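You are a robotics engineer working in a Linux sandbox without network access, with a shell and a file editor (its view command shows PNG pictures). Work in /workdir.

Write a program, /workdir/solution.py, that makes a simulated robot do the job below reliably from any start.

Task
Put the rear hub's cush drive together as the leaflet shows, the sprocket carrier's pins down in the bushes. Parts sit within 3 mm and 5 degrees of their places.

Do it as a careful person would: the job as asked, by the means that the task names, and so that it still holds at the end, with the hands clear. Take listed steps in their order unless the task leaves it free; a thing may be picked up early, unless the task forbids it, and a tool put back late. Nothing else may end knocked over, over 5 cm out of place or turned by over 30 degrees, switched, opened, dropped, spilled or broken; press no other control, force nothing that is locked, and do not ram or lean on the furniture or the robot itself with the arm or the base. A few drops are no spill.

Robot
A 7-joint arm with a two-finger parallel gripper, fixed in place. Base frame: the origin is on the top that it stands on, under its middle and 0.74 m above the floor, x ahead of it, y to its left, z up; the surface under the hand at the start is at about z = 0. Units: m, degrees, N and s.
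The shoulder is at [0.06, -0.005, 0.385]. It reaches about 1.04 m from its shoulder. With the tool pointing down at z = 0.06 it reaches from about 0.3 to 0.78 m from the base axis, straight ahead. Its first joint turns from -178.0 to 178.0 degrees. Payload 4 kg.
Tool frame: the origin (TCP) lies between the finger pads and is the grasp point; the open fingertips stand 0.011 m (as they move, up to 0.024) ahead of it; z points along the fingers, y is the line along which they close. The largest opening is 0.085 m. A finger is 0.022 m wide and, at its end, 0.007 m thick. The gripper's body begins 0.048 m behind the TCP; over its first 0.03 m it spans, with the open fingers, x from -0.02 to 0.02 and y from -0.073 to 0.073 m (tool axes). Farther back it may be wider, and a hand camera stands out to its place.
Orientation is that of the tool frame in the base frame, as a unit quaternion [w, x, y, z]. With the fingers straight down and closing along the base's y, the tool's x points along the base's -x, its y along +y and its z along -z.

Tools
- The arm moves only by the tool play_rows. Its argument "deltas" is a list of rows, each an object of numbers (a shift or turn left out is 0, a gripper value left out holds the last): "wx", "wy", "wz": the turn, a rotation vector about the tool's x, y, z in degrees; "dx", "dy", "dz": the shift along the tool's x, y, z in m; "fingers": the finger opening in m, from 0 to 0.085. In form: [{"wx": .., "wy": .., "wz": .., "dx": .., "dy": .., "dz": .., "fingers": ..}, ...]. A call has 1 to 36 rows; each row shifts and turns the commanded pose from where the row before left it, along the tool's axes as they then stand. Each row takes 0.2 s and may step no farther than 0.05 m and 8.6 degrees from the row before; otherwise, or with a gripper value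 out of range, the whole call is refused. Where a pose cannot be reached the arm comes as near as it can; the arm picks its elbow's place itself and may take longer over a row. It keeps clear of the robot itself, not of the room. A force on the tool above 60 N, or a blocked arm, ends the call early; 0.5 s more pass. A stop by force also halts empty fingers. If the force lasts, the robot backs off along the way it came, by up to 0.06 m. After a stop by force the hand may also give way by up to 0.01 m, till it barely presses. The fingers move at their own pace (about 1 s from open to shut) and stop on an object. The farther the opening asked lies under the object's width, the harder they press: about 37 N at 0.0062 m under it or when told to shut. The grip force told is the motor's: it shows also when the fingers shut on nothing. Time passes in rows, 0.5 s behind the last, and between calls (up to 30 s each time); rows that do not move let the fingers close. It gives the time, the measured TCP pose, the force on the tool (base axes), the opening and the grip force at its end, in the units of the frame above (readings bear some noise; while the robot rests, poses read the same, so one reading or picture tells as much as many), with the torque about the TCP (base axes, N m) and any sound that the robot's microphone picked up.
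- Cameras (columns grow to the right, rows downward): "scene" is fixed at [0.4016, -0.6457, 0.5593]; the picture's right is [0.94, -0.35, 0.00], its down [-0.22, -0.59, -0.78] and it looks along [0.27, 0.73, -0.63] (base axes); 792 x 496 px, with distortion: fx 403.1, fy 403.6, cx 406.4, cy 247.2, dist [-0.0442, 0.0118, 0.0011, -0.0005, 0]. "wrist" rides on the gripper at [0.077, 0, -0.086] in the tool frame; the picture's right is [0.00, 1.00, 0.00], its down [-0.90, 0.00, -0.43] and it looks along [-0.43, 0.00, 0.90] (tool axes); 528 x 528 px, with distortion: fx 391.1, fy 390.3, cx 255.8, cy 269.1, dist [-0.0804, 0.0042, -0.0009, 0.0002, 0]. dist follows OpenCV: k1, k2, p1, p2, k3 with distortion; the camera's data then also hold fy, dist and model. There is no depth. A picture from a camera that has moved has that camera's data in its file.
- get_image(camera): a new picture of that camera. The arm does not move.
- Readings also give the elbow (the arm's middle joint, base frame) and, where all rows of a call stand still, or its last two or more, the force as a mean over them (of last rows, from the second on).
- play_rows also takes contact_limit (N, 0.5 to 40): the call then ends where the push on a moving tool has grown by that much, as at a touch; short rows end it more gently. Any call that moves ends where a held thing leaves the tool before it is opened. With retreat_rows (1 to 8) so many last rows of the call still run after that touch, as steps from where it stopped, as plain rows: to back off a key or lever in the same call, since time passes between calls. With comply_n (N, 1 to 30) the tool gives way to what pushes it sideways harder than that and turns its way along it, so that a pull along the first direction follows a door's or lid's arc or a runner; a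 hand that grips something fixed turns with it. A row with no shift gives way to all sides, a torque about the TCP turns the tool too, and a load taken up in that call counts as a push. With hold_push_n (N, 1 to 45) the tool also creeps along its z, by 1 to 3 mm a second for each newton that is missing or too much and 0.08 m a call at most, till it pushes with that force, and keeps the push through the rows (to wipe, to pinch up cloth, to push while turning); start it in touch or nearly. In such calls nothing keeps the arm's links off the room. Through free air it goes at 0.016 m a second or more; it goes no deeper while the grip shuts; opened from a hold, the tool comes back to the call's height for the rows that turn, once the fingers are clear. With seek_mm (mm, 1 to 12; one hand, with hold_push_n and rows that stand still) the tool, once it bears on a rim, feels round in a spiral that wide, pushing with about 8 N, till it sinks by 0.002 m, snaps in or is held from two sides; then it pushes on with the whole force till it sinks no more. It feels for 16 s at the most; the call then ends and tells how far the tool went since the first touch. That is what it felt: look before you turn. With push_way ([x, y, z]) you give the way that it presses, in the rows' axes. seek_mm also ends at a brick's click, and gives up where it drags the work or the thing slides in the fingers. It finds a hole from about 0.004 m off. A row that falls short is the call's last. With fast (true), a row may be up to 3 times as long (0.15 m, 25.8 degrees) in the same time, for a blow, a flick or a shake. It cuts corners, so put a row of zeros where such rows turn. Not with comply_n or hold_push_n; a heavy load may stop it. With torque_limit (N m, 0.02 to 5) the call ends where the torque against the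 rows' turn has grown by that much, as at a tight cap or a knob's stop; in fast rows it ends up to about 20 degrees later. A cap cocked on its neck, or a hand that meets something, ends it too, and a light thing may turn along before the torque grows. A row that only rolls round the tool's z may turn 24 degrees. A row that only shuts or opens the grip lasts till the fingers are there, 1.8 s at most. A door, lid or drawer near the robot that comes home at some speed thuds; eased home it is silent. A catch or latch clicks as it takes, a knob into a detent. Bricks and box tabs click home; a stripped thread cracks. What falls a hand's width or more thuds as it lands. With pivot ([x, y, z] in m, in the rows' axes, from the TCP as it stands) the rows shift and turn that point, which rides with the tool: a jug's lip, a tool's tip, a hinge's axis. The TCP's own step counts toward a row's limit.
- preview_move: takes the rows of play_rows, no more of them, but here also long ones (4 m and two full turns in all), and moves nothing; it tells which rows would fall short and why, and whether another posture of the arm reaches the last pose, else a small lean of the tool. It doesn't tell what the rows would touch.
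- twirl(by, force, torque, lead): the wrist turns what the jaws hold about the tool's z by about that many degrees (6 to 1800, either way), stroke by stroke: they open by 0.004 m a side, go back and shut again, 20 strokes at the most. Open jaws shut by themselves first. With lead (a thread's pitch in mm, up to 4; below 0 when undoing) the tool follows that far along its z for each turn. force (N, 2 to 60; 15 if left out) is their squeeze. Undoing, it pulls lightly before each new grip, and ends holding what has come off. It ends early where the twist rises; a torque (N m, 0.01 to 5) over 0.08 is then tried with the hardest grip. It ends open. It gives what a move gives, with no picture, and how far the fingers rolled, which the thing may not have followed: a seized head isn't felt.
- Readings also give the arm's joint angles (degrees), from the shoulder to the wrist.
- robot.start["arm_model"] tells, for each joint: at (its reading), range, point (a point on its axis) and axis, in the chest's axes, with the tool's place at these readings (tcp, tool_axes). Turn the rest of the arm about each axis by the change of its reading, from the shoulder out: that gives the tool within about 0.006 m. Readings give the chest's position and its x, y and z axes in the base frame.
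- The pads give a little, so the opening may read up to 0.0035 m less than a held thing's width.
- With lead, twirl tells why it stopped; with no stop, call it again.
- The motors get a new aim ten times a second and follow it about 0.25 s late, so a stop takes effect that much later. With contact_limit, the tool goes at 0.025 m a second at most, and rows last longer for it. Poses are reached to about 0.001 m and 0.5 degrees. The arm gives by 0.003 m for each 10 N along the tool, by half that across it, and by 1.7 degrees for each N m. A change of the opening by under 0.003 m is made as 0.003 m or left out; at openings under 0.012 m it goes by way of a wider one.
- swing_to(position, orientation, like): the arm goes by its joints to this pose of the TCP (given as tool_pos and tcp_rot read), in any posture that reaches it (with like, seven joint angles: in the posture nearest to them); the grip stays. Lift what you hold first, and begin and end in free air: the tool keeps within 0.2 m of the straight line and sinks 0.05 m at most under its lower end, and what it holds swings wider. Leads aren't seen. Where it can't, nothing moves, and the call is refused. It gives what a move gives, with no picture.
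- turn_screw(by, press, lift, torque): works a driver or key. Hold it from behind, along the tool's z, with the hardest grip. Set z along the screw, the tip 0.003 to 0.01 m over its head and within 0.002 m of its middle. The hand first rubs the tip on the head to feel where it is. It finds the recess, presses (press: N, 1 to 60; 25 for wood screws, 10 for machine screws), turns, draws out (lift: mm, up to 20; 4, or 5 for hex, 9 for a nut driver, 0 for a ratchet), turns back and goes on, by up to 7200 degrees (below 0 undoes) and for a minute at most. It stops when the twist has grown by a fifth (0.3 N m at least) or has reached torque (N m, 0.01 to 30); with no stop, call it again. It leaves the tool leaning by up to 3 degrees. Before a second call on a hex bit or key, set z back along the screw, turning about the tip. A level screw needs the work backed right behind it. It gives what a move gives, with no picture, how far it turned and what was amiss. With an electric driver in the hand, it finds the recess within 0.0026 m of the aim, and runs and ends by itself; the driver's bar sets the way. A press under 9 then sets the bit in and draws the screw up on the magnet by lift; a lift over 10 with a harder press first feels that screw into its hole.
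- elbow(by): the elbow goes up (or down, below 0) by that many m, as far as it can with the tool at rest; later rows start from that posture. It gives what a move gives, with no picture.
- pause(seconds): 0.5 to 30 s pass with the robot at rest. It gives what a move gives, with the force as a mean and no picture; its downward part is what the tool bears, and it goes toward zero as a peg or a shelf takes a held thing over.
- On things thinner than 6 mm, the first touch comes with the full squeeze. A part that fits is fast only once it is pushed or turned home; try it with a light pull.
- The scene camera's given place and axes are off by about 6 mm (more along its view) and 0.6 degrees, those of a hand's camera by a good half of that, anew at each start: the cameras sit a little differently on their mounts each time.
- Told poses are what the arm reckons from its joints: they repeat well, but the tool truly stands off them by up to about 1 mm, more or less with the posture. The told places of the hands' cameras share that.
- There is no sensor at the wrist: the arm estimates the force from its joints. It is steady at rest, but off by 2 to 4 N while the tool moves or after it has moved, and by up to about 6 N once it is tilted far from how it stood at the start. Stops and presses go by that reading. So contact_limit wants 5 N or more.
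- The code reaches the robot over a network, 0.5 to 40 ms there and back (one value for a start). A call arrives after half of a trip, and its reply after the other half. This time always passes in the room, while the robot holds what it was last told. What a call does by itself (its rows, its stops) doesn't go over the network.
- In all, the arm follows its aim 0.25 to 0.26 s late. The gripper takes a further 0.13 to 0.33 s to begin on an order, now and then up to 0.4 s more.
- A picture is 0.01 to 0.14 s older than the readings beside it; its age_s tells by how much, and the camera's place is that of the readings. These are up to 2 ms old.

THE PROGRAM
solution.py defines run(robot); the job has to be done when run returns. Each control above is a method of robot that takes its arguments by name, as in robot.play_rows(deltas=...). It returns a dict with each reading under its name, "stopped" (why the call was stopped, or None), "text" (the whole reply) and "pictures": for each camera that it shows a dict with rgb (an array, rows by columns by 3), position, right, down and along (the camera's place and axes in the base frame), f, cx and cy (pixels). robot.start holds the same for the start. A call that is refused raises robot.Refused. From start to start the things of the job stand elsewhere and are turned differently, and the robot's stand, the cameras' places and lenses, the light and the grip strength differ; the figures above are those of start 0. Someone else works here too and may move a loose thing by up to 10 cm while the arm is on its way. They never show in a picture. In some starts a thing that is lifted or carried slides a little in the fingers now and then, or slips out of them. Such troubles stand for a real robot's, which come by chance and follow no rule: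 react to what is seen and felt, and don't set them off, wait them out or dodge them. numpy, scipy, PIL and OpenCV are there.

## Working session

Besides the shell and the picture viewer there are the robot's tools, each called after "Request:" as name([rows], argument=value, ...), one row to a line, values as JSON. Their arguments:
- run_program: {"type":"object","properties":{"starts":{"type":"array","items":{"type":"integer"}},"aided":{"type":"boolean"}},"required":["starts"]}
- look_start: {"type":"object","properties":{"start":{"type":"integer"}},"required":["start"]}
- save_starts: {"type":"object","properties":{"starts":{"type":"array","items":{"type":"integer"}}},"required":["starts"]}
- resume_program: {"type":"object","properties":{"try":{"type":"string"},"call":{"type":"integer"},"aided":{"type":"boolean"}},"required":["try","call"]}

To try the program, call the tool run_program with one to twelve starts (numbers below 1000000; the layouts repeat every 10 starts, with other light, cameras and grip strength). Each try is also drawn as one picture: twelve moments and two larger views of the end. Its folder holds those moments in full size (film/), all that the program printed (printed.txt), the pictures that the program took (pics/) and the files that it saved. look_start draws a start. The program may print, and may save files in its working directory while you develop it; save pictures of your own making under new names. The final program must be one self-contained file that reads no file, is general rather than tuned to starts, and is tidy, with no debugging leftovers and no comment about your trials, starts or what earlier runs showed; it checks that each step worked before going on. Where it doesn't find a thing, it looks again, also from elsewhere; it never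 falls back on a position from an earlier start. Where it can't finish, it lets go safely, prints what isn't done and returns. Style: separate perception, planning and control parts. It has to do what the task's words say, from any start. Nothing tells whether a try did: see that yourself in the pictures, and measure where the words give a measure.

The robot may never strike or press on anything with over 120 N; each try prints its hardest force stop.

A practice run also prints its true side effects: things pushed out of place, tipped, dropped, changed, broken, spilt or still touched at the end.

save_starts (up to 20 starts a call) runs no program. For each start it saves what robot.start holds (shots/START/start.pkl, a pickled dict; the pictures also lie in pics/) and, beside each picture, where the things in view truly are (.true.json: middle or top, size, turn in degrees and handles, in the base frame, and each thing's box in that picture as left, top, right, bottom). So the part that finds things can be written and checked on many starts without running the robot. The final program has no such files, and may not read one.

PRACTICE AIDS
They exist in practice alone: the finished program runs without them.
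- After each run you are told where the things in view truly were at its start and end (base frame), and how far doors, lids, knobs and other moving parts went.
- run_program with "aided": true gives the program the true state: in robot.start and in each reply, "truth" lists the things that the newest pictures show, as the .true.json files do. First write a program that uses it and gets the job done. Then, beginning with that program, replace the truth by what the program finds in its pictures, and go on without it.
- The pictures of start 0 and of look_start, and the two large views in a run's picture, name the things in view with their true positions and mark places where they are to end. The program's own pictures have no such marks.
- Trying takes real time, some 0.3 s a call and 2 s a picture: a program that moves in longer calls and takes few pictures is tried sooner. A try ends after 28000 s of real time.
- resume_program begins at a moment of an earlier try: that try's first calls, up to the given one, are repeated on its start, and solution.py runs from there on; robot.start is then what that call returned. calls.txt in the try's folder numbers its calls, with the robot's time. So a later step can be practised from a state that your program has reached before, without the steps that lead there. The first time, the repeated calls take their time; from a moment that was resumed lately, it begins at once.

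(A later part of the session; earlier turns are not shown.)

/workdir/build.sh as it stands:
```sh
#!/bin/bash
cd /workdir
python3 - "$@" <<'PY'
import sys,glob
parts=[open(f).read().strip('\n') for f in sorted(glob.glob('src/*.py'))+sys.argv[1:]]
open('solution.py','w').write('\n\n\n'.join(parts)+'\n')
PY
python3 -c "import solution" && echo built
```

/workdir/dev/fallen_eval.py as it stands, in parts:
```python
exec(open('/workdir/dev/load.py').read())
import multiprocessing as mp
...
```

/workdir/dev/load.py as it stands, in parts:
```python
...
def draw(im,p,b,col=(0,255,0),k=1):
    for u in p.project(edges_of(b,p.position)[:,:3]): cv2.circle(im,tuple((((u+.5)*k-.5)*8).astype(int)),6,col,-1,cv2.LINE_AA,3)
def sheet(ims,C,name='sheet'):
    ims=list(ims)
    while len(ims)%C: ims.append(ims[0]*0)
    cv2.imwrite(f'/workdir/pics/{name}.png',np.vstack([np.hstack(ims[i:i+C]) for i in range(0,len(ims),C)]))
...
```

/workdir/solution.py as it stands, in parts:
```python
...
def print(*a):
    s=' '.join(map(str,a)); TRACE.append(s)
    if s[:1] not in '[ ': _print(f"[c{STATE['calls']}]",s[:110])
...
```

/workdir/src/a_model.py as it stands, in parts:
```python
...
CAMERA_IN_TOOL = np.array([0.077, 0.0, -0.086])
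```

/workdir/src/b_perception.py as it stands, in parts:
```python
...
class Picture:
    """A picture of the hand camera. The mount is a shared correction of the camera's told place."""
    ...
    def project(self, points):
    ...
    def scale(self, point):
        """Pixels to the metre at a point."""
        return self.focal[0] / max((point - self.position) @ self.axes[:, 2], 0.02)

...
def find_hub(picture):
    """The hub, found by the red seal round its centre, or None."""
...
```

```bash
cd /workdir; for s in 724 726 728; do echo "== $s"; awk '/DROP 6/{f=1} f' runs/030_start$s/trace.txt | grep -v "observe\|preview\|elbow\|play_rows" | cut -c1-170 | head -48; done
```

```text
== 724
DROP 6 sprocket carrier [-66.0, -79.0, 10.0] from hub [-66.0, -79.0, 73.0]
   landed [([139.0, 346.0, 54.0], 29)]
Looking again: injected drop.
[429s c237] recover
[435s c242]  inspect hub[203.9, 431.8, 28.0]t0.0
      fallen 3 ['carrier[138.0, 347.6, 54.9]t29.4m0.48'] [0, 1, 2, 3, 4, 5] 8.9
[450s c251] pick carrier[138.0, 347.6, 54.9]t29.4 fit
[477s c259] insert 6
DROP 6 sprocket carrier [80.0, 50.0, 10.0] from hub [80.0, 50.0, 73.0]
   landed [([288.0, 482.0, 52.0], 21)]
Looking again: injected drop.
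[489s c267] recover
[496s c272]  locate_hub
[499s c275]  inspect carrier[286.9, 484.3, 53.6]t20.7
      fallen 3 ['carrier[286.9, 484.3, 53.7]t20.6m0.53'] [0, 1, 2, 3, 4, 5] 8.7
[512s c284]  inspect hub[203.7, 431.3, 28.0]t0.0
      fallen 3 ['carrier[286.2, 484.2, 52.7]t20.9m0.48'] [0, 1, 2, 3, 4, 5] 8.8
[642s c366] pick carrier[287.7, 483.9, 53.9]t19.5 fit
[642s c366]  straighten_arm
       swing_to tcp [0.2702, 0.3634, 0.3602] F [0.1, 0.9, -0.1] w 0.0848 E 0.7862 J [60, 18, 0, 94, 0, 68, 0] 
[673s c378] insert 6
DROP 6 sprocket carrier [20.0, -72.0, 20.0] from hub [19.0, -72.0, 82.0]
   landed [([231.0, 357.0, 54.0], 24)]
Looking again: injected drop.
[686s c386] recover
[692s c391]  locate_hub
[695s c394]  inspect carrier[229.8, 358.3, 53.4]t23.0
      fallen 3 ['carrier[229.6, 358.5, 54.0]t23.7m0.54'] [0, 1, 2, 3, 4, 5] 8.5
[708s c403]  inspect hub[203.6, 431.3, 28.0]t0.0
      fallen 3 ['carrier[229.7, 358.1, 54.7]t23.9m0.54'] [0, 1, 2, 3, 4, 5] 8.9
[730s c412] pick carrier[229.7, 358.1, 54.7]t23.9 fit
[756s c420] insert 6
[770s c427] confirm {6}
[770s c428] pick spacer[335.5, 431.5, 30.0]t0.0 fit
[782s c436] insert 7
[793s c443] confirm {6, 7}
[793s c444] withdraw
The cush drive is together.
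== 726
DROP 6 sprocket carrier [-61.0, -9.0, 12.0] from hub [-62.0, -10.0, 75.0]
   landed [([168.0, 371.0, 61.0], 51)]
Looking again: injected drop.
[331s c187] recover
[337s c192]  locate_hub
[341s c195]  inspect hub[254.8, 381.2, 28.0]t0.0
      fallen 3 [] [0, 1, 2, 3, 4, 5] 8.5
[422s c244]  straighten_arm
       swing_to tcp [0.4747, 0.0651, 0.3603] F [1.3, -2.9, -0.7] w 0.0851 E 0.786 J [10, 17, 2, 94, -1, 68, 1] 
[460s c266] pick carrier[167.7, 375.0, 67.6]t44.6 fit
[478s c274] insert 6
DROP 6 sprocket carrier [-2.0, -30.0, 18.0] from hub [-1.0, -31.0, 81.0]
   landed [([246.0, 356.0, 69.0], 0)]
Looking again: injected drop.
[492s c282] recover
[498s c287]  locate_hub
[503s c293]  inspect hub[254.8, 381.2, 28.0]t0.0
      fallen 3 ['carrier[246.8, 356.9, 70.3]t0.8m0.46'] [0, 1, 2, 3, 4, 5] 8.4
[517s c303]  inspect carrier[246.4, 358.2, 70.5]t0.2
      fallen 3 ['carrier[246.4, 358.2, 70.5]t0.2m0.46'] [0, 1, 2, 3, 4, 5] 8.1
[538s c312] pick carrier[246.4, 358.2, 70.5]t0.2 fit
[561s c320] insert 6
DROP 6 sprocket carrier [-19.0, 105.0, 17.0] from hub [-18.0, 105.0, 80.0]
   landed [([236.0, 490.0, 50.0], 21)]
Looking again: injected drop.
[572s c328] recover
[577s c333]  locate_hub
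[582s c336]  inspect hub[255.1, 381.4, 28.0]t0.0
      fallen 3 ['carrier[236.2, 490.2, 52.8]t20.7m0.32'] [0, 1, 2, 3, 4, 5] 8.8
[593s c345] pick carrier[236.2, 490.2, 52.8]t20.7 fit
[624s c354] insert 6
[635s c361] confirm {6}
[635s c362] pick spacer[417.2, 389.0, 30.0]t0.0 fit
[647s c370] insert 7
[660s c378] confirm {6, 7}
[660s c379] withdraw
The cush drive is together.
== 728
DROP 6 sprocket carrier [-34.0, -55.0, 9.0] from hub [-35.0, -55.0, 72.0]
   landed [([93.0, 386.0, 54.0], 28)]
Looking again: injected drop.
[393s c220] recover
[402s c225]  locate_hub
[406s c228]  inspect hub[154.5, 431.2, 28.0]t0.0
      fallen 3 ['carrier[92.2, 387.5, 54.8]t27.8m0.52'] [0, 1, 2, 3, 4, 5] 9.2
[419s c237] pick carrier[92.2, 387.5, 54.8]t27.8 fit
[445s c245] insert 6
Looking again: the arm stopped short (stopped in row 15: the held thing left the tool; the commanded pose is now the measured one).
[448s c247] recover
[454s c252]  locate_hub
[459s c258]  inspect hub[154.5, 431.2, 28.0]t0.0
      fallen 3 [] [0, 1, 2, 3, 4, 5, 6] 8.4
[471s c267]  inspect carrier[154.1, 430.9, 62.1]t0.1
      fallen 3 [] [0, 1, 2, 3, 4, 5, 6] 8.3
[492s c276] pick spacer[352.0, 335.5, 15.5]t90.0 stand
[518s c284] set_down
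[537s c292] pick spacer[260.1, 573.4, 30.0]t0.0 fit
[550s c300] insert 7
[562s c307] confirm {6, 7}
[562s c308] withdraw
The cush drive is together.
```

```bash
cd /workdir; ./build.sh; cp solution.py backup/clean_031.py; wc -l solution.py; awk 'length>120' solution.py | wc -l; grep -n -i "debug\|truth\|trial\|open(\|pickle\|start [0-9]\|TODO\|print(" solution.py; python3 - <<'EOF'
import ast,re,collections
src=open('/workdir/solution.py').read(); t=ast.parse(src)
names=collections.Counter(re.findall(r'[A-Za-z_][A-Za-z_0-9]*',src))
defs=set()
for n in ast.walk(t):
    if isinstance(n,(ast.FunctionDef,ast.ClassDef)): defs.add(n.name)
    if isinstance(n,ast.Name) and isinstance(n.ctx,ast.Store): defs.add(n.id)
    if isinstance(n,ast.arg): defs.add(n.arg)
    if isinstance(n,ast.alias): defs.add(n.asname or n.name)
print('used once:',[d for d in defs if names[d]<2])
for f in ast.walk(t):
    if isinstance(f,ast.FunctionDef):
        st={n.id for n in ast.walk(f) if isinstance(n,ast.Name) and isinstance(n.ctx,ast.Store)}|{a.arg for a in f.args.args}
        ld={n.id for n in ast.walk(f) if isinstance(n,ast.Name) and isinstance(n.ctx,ast.Load)}
        u=st-ld-{'_','self'}
        if u: print(f.name,u)
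EOF
```

```text
built
1946 solution.py
0
1920:                print(f"Looking again: {setback}.")
1942:        print("Not done: the hub was not found, so nothing is fitted.")
1944:        print(f"Not done. Still to fit: {', '.join(kind.name for kind in job.scene.wanted())}.")
1946:        print("The cush drive is together.")
used once: ['run']
```

Request:
run_program(starts=[770,771,772,773,774,775,776,777,778,779], aided=false)

```text
start 770: the program ran to its end; ended at 279 s after 161 calls; force stops 0; side effects: none; picture: runs/031_start770/film.png
truly, at the start (base frame, m): brass distance tube middle [0.349, 0.428, 0.031], turned -15.0 degrees; cush bush middle [0.292, 0.606, 0.027], turned -107.0 degrees; cush bush middle [0.12, 0.656, 0.027], turned 82.0 degrees; cush bush middle [0.238, 0.651, 0.027], turned 81.0 degrees; cush bush middle [0.148, 0.516, 0.027], turned 43.0 degrees; cush bush middle [0.354, 0.597, 0.027], turned -16.0 degrees; sprocket carrier middle [0.287, 0.148, 0.037], turned -171.0 degrees; black axle spacer middle [0.336, 0.476, 0.03], turned -90.0 degrees; rear wheel hub middle [0.205, 0.38, 0.028], turned -90.0 degrees; rear hub board middle [0.24, 0.38, 0.006], turned -90.0 degrees
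truly, at the end (base frame, m): brass distance tube middle [0.205, 0.38, 0.043], turned -15.0 degrees; sprocket carrier middle [0.205, 0.38, 0.061], turned -162.0 degrees; black axle spacer middle [0.205, 0.381, 0.08], turned -90.0 degrees; rear wheel hub middle [0.205, 0.38, 0.028], turned -90.0 degrees; rear hub board middle [0.24, 0.38, 0.006], turned -90.0 degrees; cush drive leaflet middle [0.513, 0.372, 0.133], turned -91.0 degrees
The cush drive is together.

start 771: the program ran to its end; ended at 336 s after 189 calls; force stops 0; side effects: none; picture: runs/031_start771/film.png
truly, at the start (base frame, m): brass distance tube middle [0.402, 0.596, 0.031], turned -109.0 degrees; cush bush middle [0.224, 0.635, 0.027], turned -112.0 degrees; cush bush middle [0.465, 0.703, 0.015], turned -88.0 degrees; cush bush middle [0.211, 0.704, 0.027], turned -132.0 degrees; cush bush middle [0.176, 0.565, 0.027], turned 112.0 degrees; cush bush middle [0.365, 0.64, 0.027], turned -90.0 degrees; sprocket carrier middle [0.315, 0.209, 0.037], turned -171.0 degrees; black axle spacer middle [0.336, 0.578, 0.03], turned -8.0 degrees; rear wheel hub middle [0.255, 0.43, 0.028], turned -90.0 degrees; rear hub board middle [0.29, 0.43, 0.006], turned -90.0 degrees
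truly, at the end (base frame, m): brass distance tube middle [0.255, 0.43, 0.043], turned -110.0 degrees; sprocket carrier middle [0.255, 0.431, 0.061], turned -162.0 degrees; black axle spacer middle [0.255, 0.431, 0.08], turned -7.0 degrees; rear wheel hub middle [0.255, 0.43, 0.028], turned -90.0 degrees; rear hub board middle [0.29, 0.43, 0.006], turned -90.0 degrees; cush drive leaflet middle [0.56, 0.456, 0.133], turned -89.0 degrees
The cush drive is together.

start 772: the program ran to its end; ended at 399 s after 216 calls; force stops 0; side effects: none; picture: runs/031_start772/film.png
truly, at the start (base frame, m): brass distance tube middle [0.382, 0.534, 0.031], turned 87.0 degrees; cush bush middle [0.057, 0.529, 0.015], turned 93.0 degrees; cush bush middle [0.066, 0.696, 0.015], turned -89.0 degrees; cush bush middle [0.419, 0.704, 0.015], turned 87.0 degrees; cush bush middle [0.192, 0.59, 0.027], turned 101.0 degrees; cush bush middle [0.263, 0.651, 0.027], turned 27.0 degrees; sprocket carrier middle [0.24, 0.23, 0.037], turned -90.0 degrees; black axle spacer middle [0.366, 0.285, 0.03], turned -126.0 degrees; rear wheel hub middle [0.205, 0.43, 0.028], turned -90.0 degrees; rear hub board middle [0.24, 0.43, 0.006], turned -90.0 degrees
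truly, at the end (base frame, m): brass distance tube middle [0.205, 0.43, 0.043], turned 86.0 degrees; sprocket carrier middle [0.204, 0.43, 0.061], turned -90.0 degrees; black axle spacer middle [0.204, 0.43, 0.08], turned -126.0 degrees; rear wheel hub middle [0.205, 0.43, 0.028], turned -90.0 degrees; rear hub board middle [0.24, 0.43, 0.006], turned -90.0 degrees; cush drive leaflet middle [0.513, 0.42, 0.133], turned -90.0 degrees
The cush drive is together.

start 773: the program ran to its end; ended at 462 s after 256 calls; force stops 0; side effects: none; picture: runs/031_start773/film.png
truly, at the start (base frame, m): brass distance tube middle [0.454, 0.377, 0.013], turned 90.0 degrees; cush bush middle [0.308, 0.753, 0.015], turned -179.0 degrees; cush bush middle [0.191, 0.604, 0.027], turned -117.0 degrees; cush bush middle [0.377, 0.692, 0.027], turned 123.0 degrees; cush bush middle [0.123, 0.55, 0.015], turned 90.0 degrees; cush bush middle [0.365, 0.64, 0.027], turned -90.0 degrees; sprocket carrier middle [0.377, 0.191, 0.037], turned 177.0 degrees; black axle spacer middle [0.382, 0.373, 0.03], turned 25.0 degrees; rear wheel hub middle [0.255, 0.43, 0.028], turned -90.0 degrees; rear hub board middle [0.29, 0.43, 0.006], turned -90.0 degrees
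truly, at the end (base frame, m): brass distance tube middle [0.255, 0.43, 0.043], turned -51.0 degrees; cush bush middle [0.27, 0.386, 0.039], turned -102.0 degrees; sprocket carrier middle [0.255, 0.431, 0.061], turned -162.0 degrees; black axle spacer middle [0.254, 0.431, 0.08], turned 24.0 degrees; rear wheel hub middle [0.255, 0.43, 0.028], turned -90.0 degrees; rear hub board middle [0.29, 0.43, 0.006], turned -90.0 degrees; cush drive leaflet middle [0.571, 0.43, 0.133], turned -90.0 degrees
Looking again: the cush bush is not between the fingers.
The cush drive is together.

start 774: the program ran to its end; ended at 385 s after 217 calls; force stops 0; side effects: none; picture: runs/031_start774/film.png
truly, at the start (base frame, m): brass distance tube middle [0.379, 0.557, 0.031], turned 23.0 degrees; cush bush middle [0.127, 0.555, 0.027], turned -5.0 degrees; cush bush middle [0.152, 0.717, 0.027], turned -65.0 degrees; cush bush middle [0.278, 0.694, 0.027], turned 38.0 degrees; cush bush middle [0.345, 0.755, 0.015], turned 3.0 degrees; cush bush middle [0.358, 0.651, 0.027], turned 167.0 degrees; sprocket carrier middle [0.291, 0.168, 0.037], turned -107.0 degrees; black axle spacer middle [0.335, 0.429, 0.03], turned 63.0 degrees; rear wheel hub middle [0.205, 0.43, 0.028], turned -90.0 degrees; rear hub board middle [0.24, 0.43, 0.006], turned -90.0 degrees
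truly, at the end (base frame, m): brass distance tube middle [0.205, 0.43, 0.043], turned 23.0 degrees; sprocket carrier middle [0.206, 0.43, 0.061], turned -90.0 degrees; black axle spacer middle [0.206, 0.43, 0.08], turned 63.0 degrees; rear wheel hub middle [0.205, 0.43, 0.028], turned -90.0 degrees; rear hub board middle [0.24, 0.43, 0.006], turned -90.0 degrees; cush drive leaflet middle [0.512, 0.428, 0.133], turned -90.0 degrees
Looking again: the arm stopped short (stopped in row 9: the held thing left the tool; the commanded pose is now the measured one).
Looking again: the arm stopped short (stopped in row 16: the held thing left the tool; the commanded pose is now the measured one).
Looking again: the arm stopped short (stopped in row 10: the held thing left the tool; the commanded pose is now the measured one).
The cush drive is together.

start 775: the program ran to its end; ended at 364 s after 193 calls; force stops 0; side effects: none; picture: runs/031_start775/film.png
truly, at the start (base frame, m): brass distance tube middle [0.371, 0.343, 0.031], turned -37.0 degrees; cush bush middle [0.242, 0.575, 0.027], turned 162.0 degrees; cush bush middle [0.145, 0.566, 0.027], turned 149.0 degrees; cush bush middle [0.235, 0.702, 0.027], turned 93.0 degrees; cush bush middle [0.306, 0.759, 0.015], turned -177.0 degrees; cush bush middle [0.292, 0.647, 0.027], turned 66.0 degrees; sprocket carrier middle [0.24, 0.23, 0.037], turned -90.0 degrees; black axle spacer middle [0.38, 0.617, 0.03], turned -45.0 degrees; rear wheel hub middle [0.205, 0.43, 0.028], turned -90.0 degrees; rear hub board middle [0.24, 0.43, 0.006], turned -90.0 degrees
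truly, at the end (base frame, m): brass distance tube middle [0.205, 0.43, 0.043], turned -37.0 degrees; sprocket carrier middle [0.205, 0.431, 0.061], turned -90.0 degrees; black axle spacer middle [0.205, 0.431, 0.08], turned -45.0 degrees; rear wheel hub middle [0.205, 0.43, 0.028], turned -90.0 degrees; rear hub board middle [0.24, 0.43, 0.006], turned -90.0 degrees; cush drive leaflet middle [0.517, 0.43, 0.133], turned -90.0 degrees
The cush drive is together.

start 776: the program ran to its end; ended at 310 s after 181 calls; force stops 0; side effects: none; picture: runs/031_start776/film.png
truly, at the start (base frame, m): brass distance tube middle [0.379, 0.323, 0.031], turned -134.0 degrees; cush bush middle [0.165, 0.521, 0.027], turned -126.0 degrees; cush bush middle [0.124, 0.654, 0.015], turned 89.0 degrees; cush bush middle [0.228, 0.642, 0.027], turned -9.0 degrees; cush bush middle [0.325, 0.607, 0.027], turned 107.0 degrees; cush bush middle [0.316, 0.522, 0.027], turned 106.0 degrees; sprocket carrier middle [0.29, 0.18, 0.037], turned -90.0 degrees; black axle spacer middle [0.416, 0.389, 0.03], turned 141.0 degrees; rear wheel hub middle [0.255, 0.38, 0.028], turned -90.0 degrees; rear hub board middle [0.29, 0.38, 0.006], turned -90.0 degrees
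truly, at the end (base frame, m): brass distance tube middle [0.255, 0.38, 0.043], turned -134.0 degrees; sprocket carrier middle [0.256, 0.38, 0.061], turned -90.0 degrees; black axle spacer middle [0.256, 0.38, 0.08], turned 141.0 degrees; rear wheel hub middle [0.255, 0.38, 0.028], turned -90.0 degrees; rear hub board middle [0.29, 0.38, 0.006], turned -90.0 degrees; cush drive leaflet middle [0.564, 0.389, 0.133], turned -89.0 degrees
Looking again: the cush bush is not as it was seen.
The cush drive is together.

start 777: the program ran to its end; ended at 352 s after 208 calls; force stops 0; side effects: none; picture: runs/031_start777/film.png
truly, at the start (base frame, m): brass distance tube middle [0.311, 0.344, 0.031], turned 32.0 degrees; cush bush middle [0.189, 0.709, 0.027], turned 78.0 degrees; cush bush middle [0.088, 0.695, 0.027], turned 150.0 degrees; cush bush middle [0.158, 0.602, 0.027], turned -178.0 degrees; cush bush middle [0.254, 0.809, 0.015], turned -3.0 degrees; cush bush middle [0.265, 0.69, 0.027], turned -90.0 degrees; sprocket carrier middle [0.19, 0.28, 0.037], turned -90.0 degrees; black axle spacer middle [0.316, 0.452, 0.03], turned -80.0 degrees; cush drive leaflet middle [0.459, 0.507, 0.133], turned -91.0 degrees; rear wheel hub middle [0.155, 0.48, 0.028], turned -90.0 degrees; rear hub board middle [0.19, 0.48, 0.006], turned -90.0 degrees
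truly, at the end (base frame, m): brass distance tube middle [0.155, 0.48, 0.043], turned 31.0 degrees; sprocket carrier middle [0.156, 0.481, 0.061], turned -90.0 degrees; black axle spacer middle [0.155, 0.481, 0.08], turned -82.0 degrees; rear wheel hub middle [0.155, 0.48, 0.028], turned -90.0 degrees; rear hub board middle [0.19, 0.48, 0.006], turned -90.0 degrees; cush drive leaflet middle [0.459, 0.507, 0.133], turned -91.0 degrees
Looking again: the arm stopped short (stopped in row 6: the held thing left the tool; the commanded pose is now the measured one).
Looking again: the cush bush is not as it was seen.
The cush drive is together.

start 778: the program ran to its end; ended at 445 s after 244 calls; force stops 0; side effects: none; picture: runs/031_start778/film.png
truly, at the start (base frame, m): brass distance tube middle [0.354, 0.614, 0.013], turned 90.0 degrees; cush bush middle [0.019, 0.692, 0.015], turned 88.0 degrees; cush bush middle [0.182, 0.567, 0.027], turned -54.0 degrees; cush bush middle [0.121, 0.71, 0.027], turned -111.0 degrees; cush bush middle [0.114, 0.601, 0.027], turned -24.0 degrees; cush bush middle [0.265, 0.64, 0.027], turned -90.0 degrees; sprocket carrier middle [0.242, 0.151, 0.036], turned 106.0 degrees; black axle spacer middle [0.354, 0.335, 0.015], turned 89.0 degrees; cush drive leaflet middle [0.472, 0.43, 0.133], turned -90.0 degrees; rear hub board middle [0.19, 0.43, 0.006], turned -90.0 degrees; rear wheel hub middle [0.155, 0.43, 0.028], turned -90.0 degrees
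truly, at the end (base frame, m): brass distance tube middle [0.155, 0.43, 0.043], turned 68.0 degrees; cush bush middle [0.202, 0.43, 0.039], turned -53.0 degrees; sprocket carrier middle [0.154, 0.43, 0.061], turned 126.0 degrees; black axle spacer middle [0.154, 0.43, 0.08], turned -73.0 degrees; rear wheel hub middle [0.155, 0.43, 0.028], turned -90.0 degrees; rear hub board middle [0.19, 0.43, 0.006], turned -90.0 degrees; cush drive leaflet middle [0.472, 0.43, 0.133], turned -90.0 degrees
The cush drive is together.

start 779: the program ran to its end; ended at 473 s after 259 calls; force stops 0; side effects: none; picture: runs/031_start779/film.png
truly, at the start (base frame, m): brass distance tube middle [0.422, 0.539, 0.031], turned 18.0 degrees; cush bush middle [0.244, 0.807, 0.015], turned -4.0 degrees; cush bush middle [0.167, 0.609, 0.027], turned 119.0 degrees; cush bush middle [0.319, 0.765, 0.027], turned 177.0 degrees; cush bush middle [0.151, 0.723, 0.027], turned -162.0 degrees; cush bush middle [0.314, 0.69, 0.027], turned -103.0 degrees; sprocket carrier middle [0.29, 0.28, 0.037], turned -90.0 degrees; black axle spacer middle [0.454, 0.307, 0.015], turned 89.0 degrees; cush drive leaflet middle [0.571, 0.48, 0.133], turned -90.0 degrees; orange t-shirt middle [0.353, -0.052, 0.035], its own corners (two of the hem, then the upper outer ends) [[0.348, -0.133, 0.002], [0.33, -0.057, 0.001], [0.451, -0.036, 0.001], [0.28, -0.113, 0.003]], the middle of its top edge [0.406, 0.04, 0.002], 17% lying open
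truly, at the end (base frame, m): brass distance tube middle [0.255, 0.48, 0.043], turned 19.0 degrees; sprocket carrier middle [0.256, 0.481, 0.061], turned -90.0 degrees; black axle spacer middle [0.256, 0.481, 0.08], turned -19.0 degrees; rear wheel hub middle [0.255, 0.48, 0.028], turned -90.0 degrees; rear hub board middle [0.29, 0.48, 0.006], turned -90.0 degrees; cush drive leaflet middle [0.571, 0.48, 0.133], turned -90.0 degrees
Looking again: the cush bush is not down in its seat.
The cush drive is together.
```

```bash
cd /workdir; cmp solution.py backup/clean_031.py && echo same; ls runs/031_start779 runs/031_start779/film; ls runs/031_start779/pics | head -6; ls runs/031_start779/pics | wc -l; tail -75 runs/031_start779/calls.txt | cut -c1-110 | grep -n get_image
```

```text
same
runs/031_start779:
calls.txt
film
film.png
pics
printed.txt
solution.py

runs/031_start779/film:
00_0s.png
01_22s.png
02_80s.png
03_99s.png
04_122s.png
05_143s.png
06_180s.png
07_218s.png
08_259s.png
09_328s.png
10_406s.png
11_473s.png
000_scene.json
000_scene.png
000_wrist.json
000_wrist.png
006_wrist.json
006_wrist.png
138
5:189 355.7 s get_image
12:196 365.7 s get_image
15:199 371.9 s get_image
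20:204 380.4 s get_image
25:209 387.7 s get_image
28:212 390.1 s get_image
31:215 395.7 s get_image
36:220 404.7 s get_image
41:225 412.9 s get_image
44:228 417.9 s get_image
47:231 423.9 s get_image
53:237 435.8 s get_image
61:245 448.8 s get_image
64:248 454.4 s get_image
69:253 462.2 s get_image
74:258 469.8 s get_image
```

View /workdir/runs/031_start779/film.png

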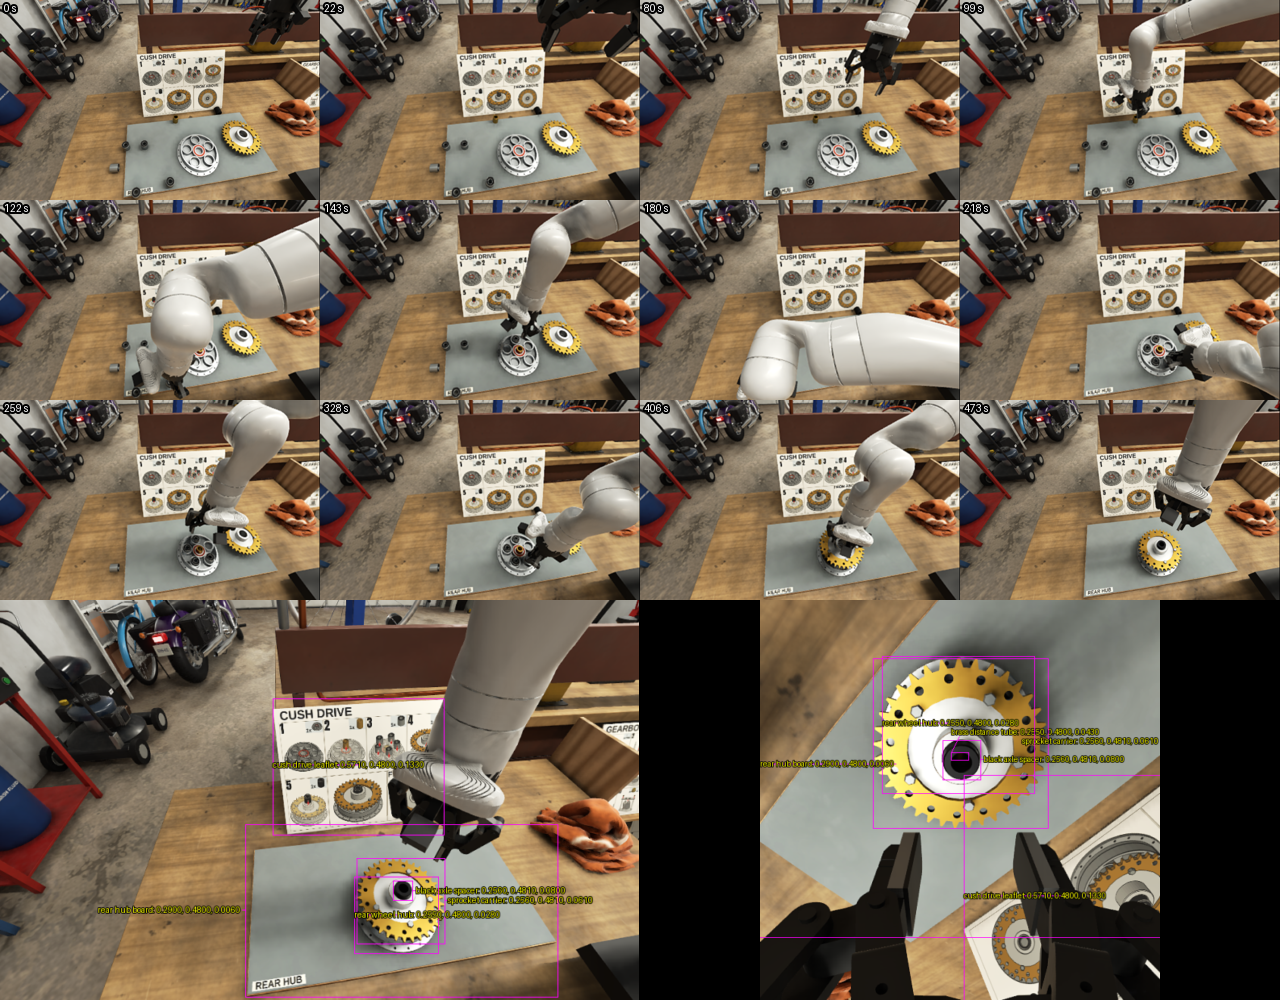

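```bash
cd /workdir; cat > /tmp/e.py <<'EOF'
exec(open('/workdir/dev/load.py').read())
HUBS={770:(.205,.38),771:(.255,.43),772:(.205,.43),773:(.255,.43),774:(.205,.43),775:(.205,.43),776:(.255,.38),777:(.155,.48),778:(.155,.43),779:(.255,.48)}
ims=[]
for s,xy in HUBS.items():
    for f in sorted(glob.glob(f'/workdir/runs/031_start{s}/pics/*_wrist.png'))[::-1]:
        d=json.load(open(f[:-4]+'.json')); im=cv2.imread(f)
        d=dict(d,rgb=im[...,::-1].copy())
        right,down,along=(np.array(d[k]) for k in ('right','down','along'))
        ax=np.column_stack([right,down,along])@np.array([[0,1,0],[-.9,0,-.43],[-.43,0,.9]])
        p=Picture(d,np.zeros(6),(np.array(d['position'])-ax@CAMERA_IN_TOOL,ax,.04))
        c=np.array([*xy,.05]); u=p.project(c)
        if np.linalg.norm(p.position-c)>.3 or not (130<u[0]<400 and 100<u[1]<400): continue
        hub=find_hub(p)
        if not hub or np.linalg.norm(hub.pos[:2]-xy)>.02: continue
        r=int(.095*p.scale(c)); crop=cv2.resize(cv2.getRectSubPix(im,(2*r,2*r),tuple(map(float,u))),(300,300),interpolation=cv2.INTER_AREA)
        cv2.putText(crop,f'{s} #{f[-13:-10]}',(4,18),0,.6,(0,0,255),2); ims.append(crop); break
    else: print('none',s)
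sheet(ims,5,'bushes')
EOF
python3 /tmp/e.py
```

```text
(no output)
```

View /workdir/pics/bushes.png

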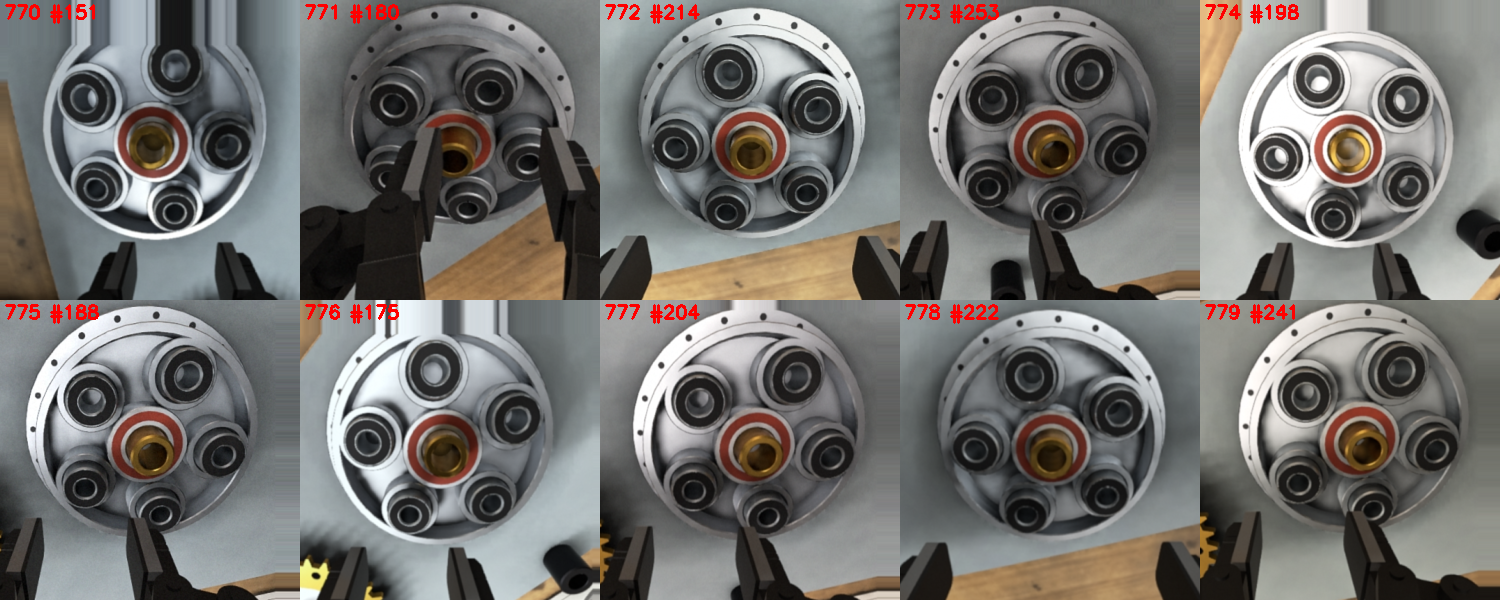

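```bash
cd /workdir; grep -n "seek\|stopped" runs/031_start779/calls.txt | head; sed -n 100,165p runs/031_start779/calls.txt | cut -c1-100 | tr '\n' ';'; python3 - <<'EOF'
import glob,cv2,numpy as np
F=sorted(glob.glob('/workdir/runs/031_start779/pics/*_wrist.png'))
F=[f for f in F if 100<=int(f[-13:-10])<=200][:30]
ims=[]
for f in F:
    im=cv2.resize(cv2.imread(f),(260,260),interpolation=cv2.INTER_AREA); cv2.putText(im,f[-13:-10],(4,18),0,.6,(0,0,255),2); ims.append(im)
while len(ims)%6: ims.append(ims[0]*0)
cv2.imwrite('/workdir/pics/s779.png',np.vstack([np.hstack(ims[i:i+6]) for i in range(0,len(ims),6)]))
EOF
```

```text
100 192.9 s play_rows;101 193.8 s play_rows;102 196.1 s play_rows;103 196.1 s get_image;104 196.3 s preview_move;105 198.0 s play_rows;106 198.0 s get_image;107 198.2 s preview_move;108 200.9 s play_rows;109 200.9 s get_image;110 203.6 s play_rows;111 207.0 s play_rows;112 207.0 s get_image;113 208.3 s play_rows;114 210.7 s play_rows;115 210.8 s preview_move;116 217.7 s play_rows;117 217.7 s get_image;118 219.3 s play_rows;119 219.3 s get_image;120 220.9 s play_rows;121 220.9 s get_image;122 222.5 s play_rows;123 224.0 s play_rows;124 225.3 s play_rows;125 226.7 s play_rows;126 228.2 s play_rows;127 230.5 s play_rows;128 230.6 s get_image;129 230.7 s preview_move;130 232.6 s play_rows;131 232.6 s get_image;132 232.7 s preview_move;133 236.7 s play_rows;134 236.7 s get_image;135 236.8 s preview_move;136 243.1 s play_rows;137 243.1 s get_image;138 243.2 s preview_move;139 246.1 s play_rows;140 246.1 s get_image;141 247.2 s preview_move;142 248.7 s play_rows;143 248.8 s get_image;144 248.8 s preview_move;145 250.6 s play_rows;146 250.6 s get_image;147 250.7 s preview_move;148 254.8 s play_rows;149 254.8 s get_image;150 254.9 s preview_move;151 258.6 s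 play_rows;152 258.6 s get_image;153 278.4 s preview_move;154 280.9 s play_rows;155 280.9 s get_image;156 281.0 s preview_move;157 285.1 s play_rows;158 285.2 s get_image;159 285.2 s preview_move;160 289.6 s play_rows;161 289.6 s get_image;162 309.9 s preview_move;163 314.2 s play_rows;164 314.3 s get_image;165 316.6 s play_rows;
```

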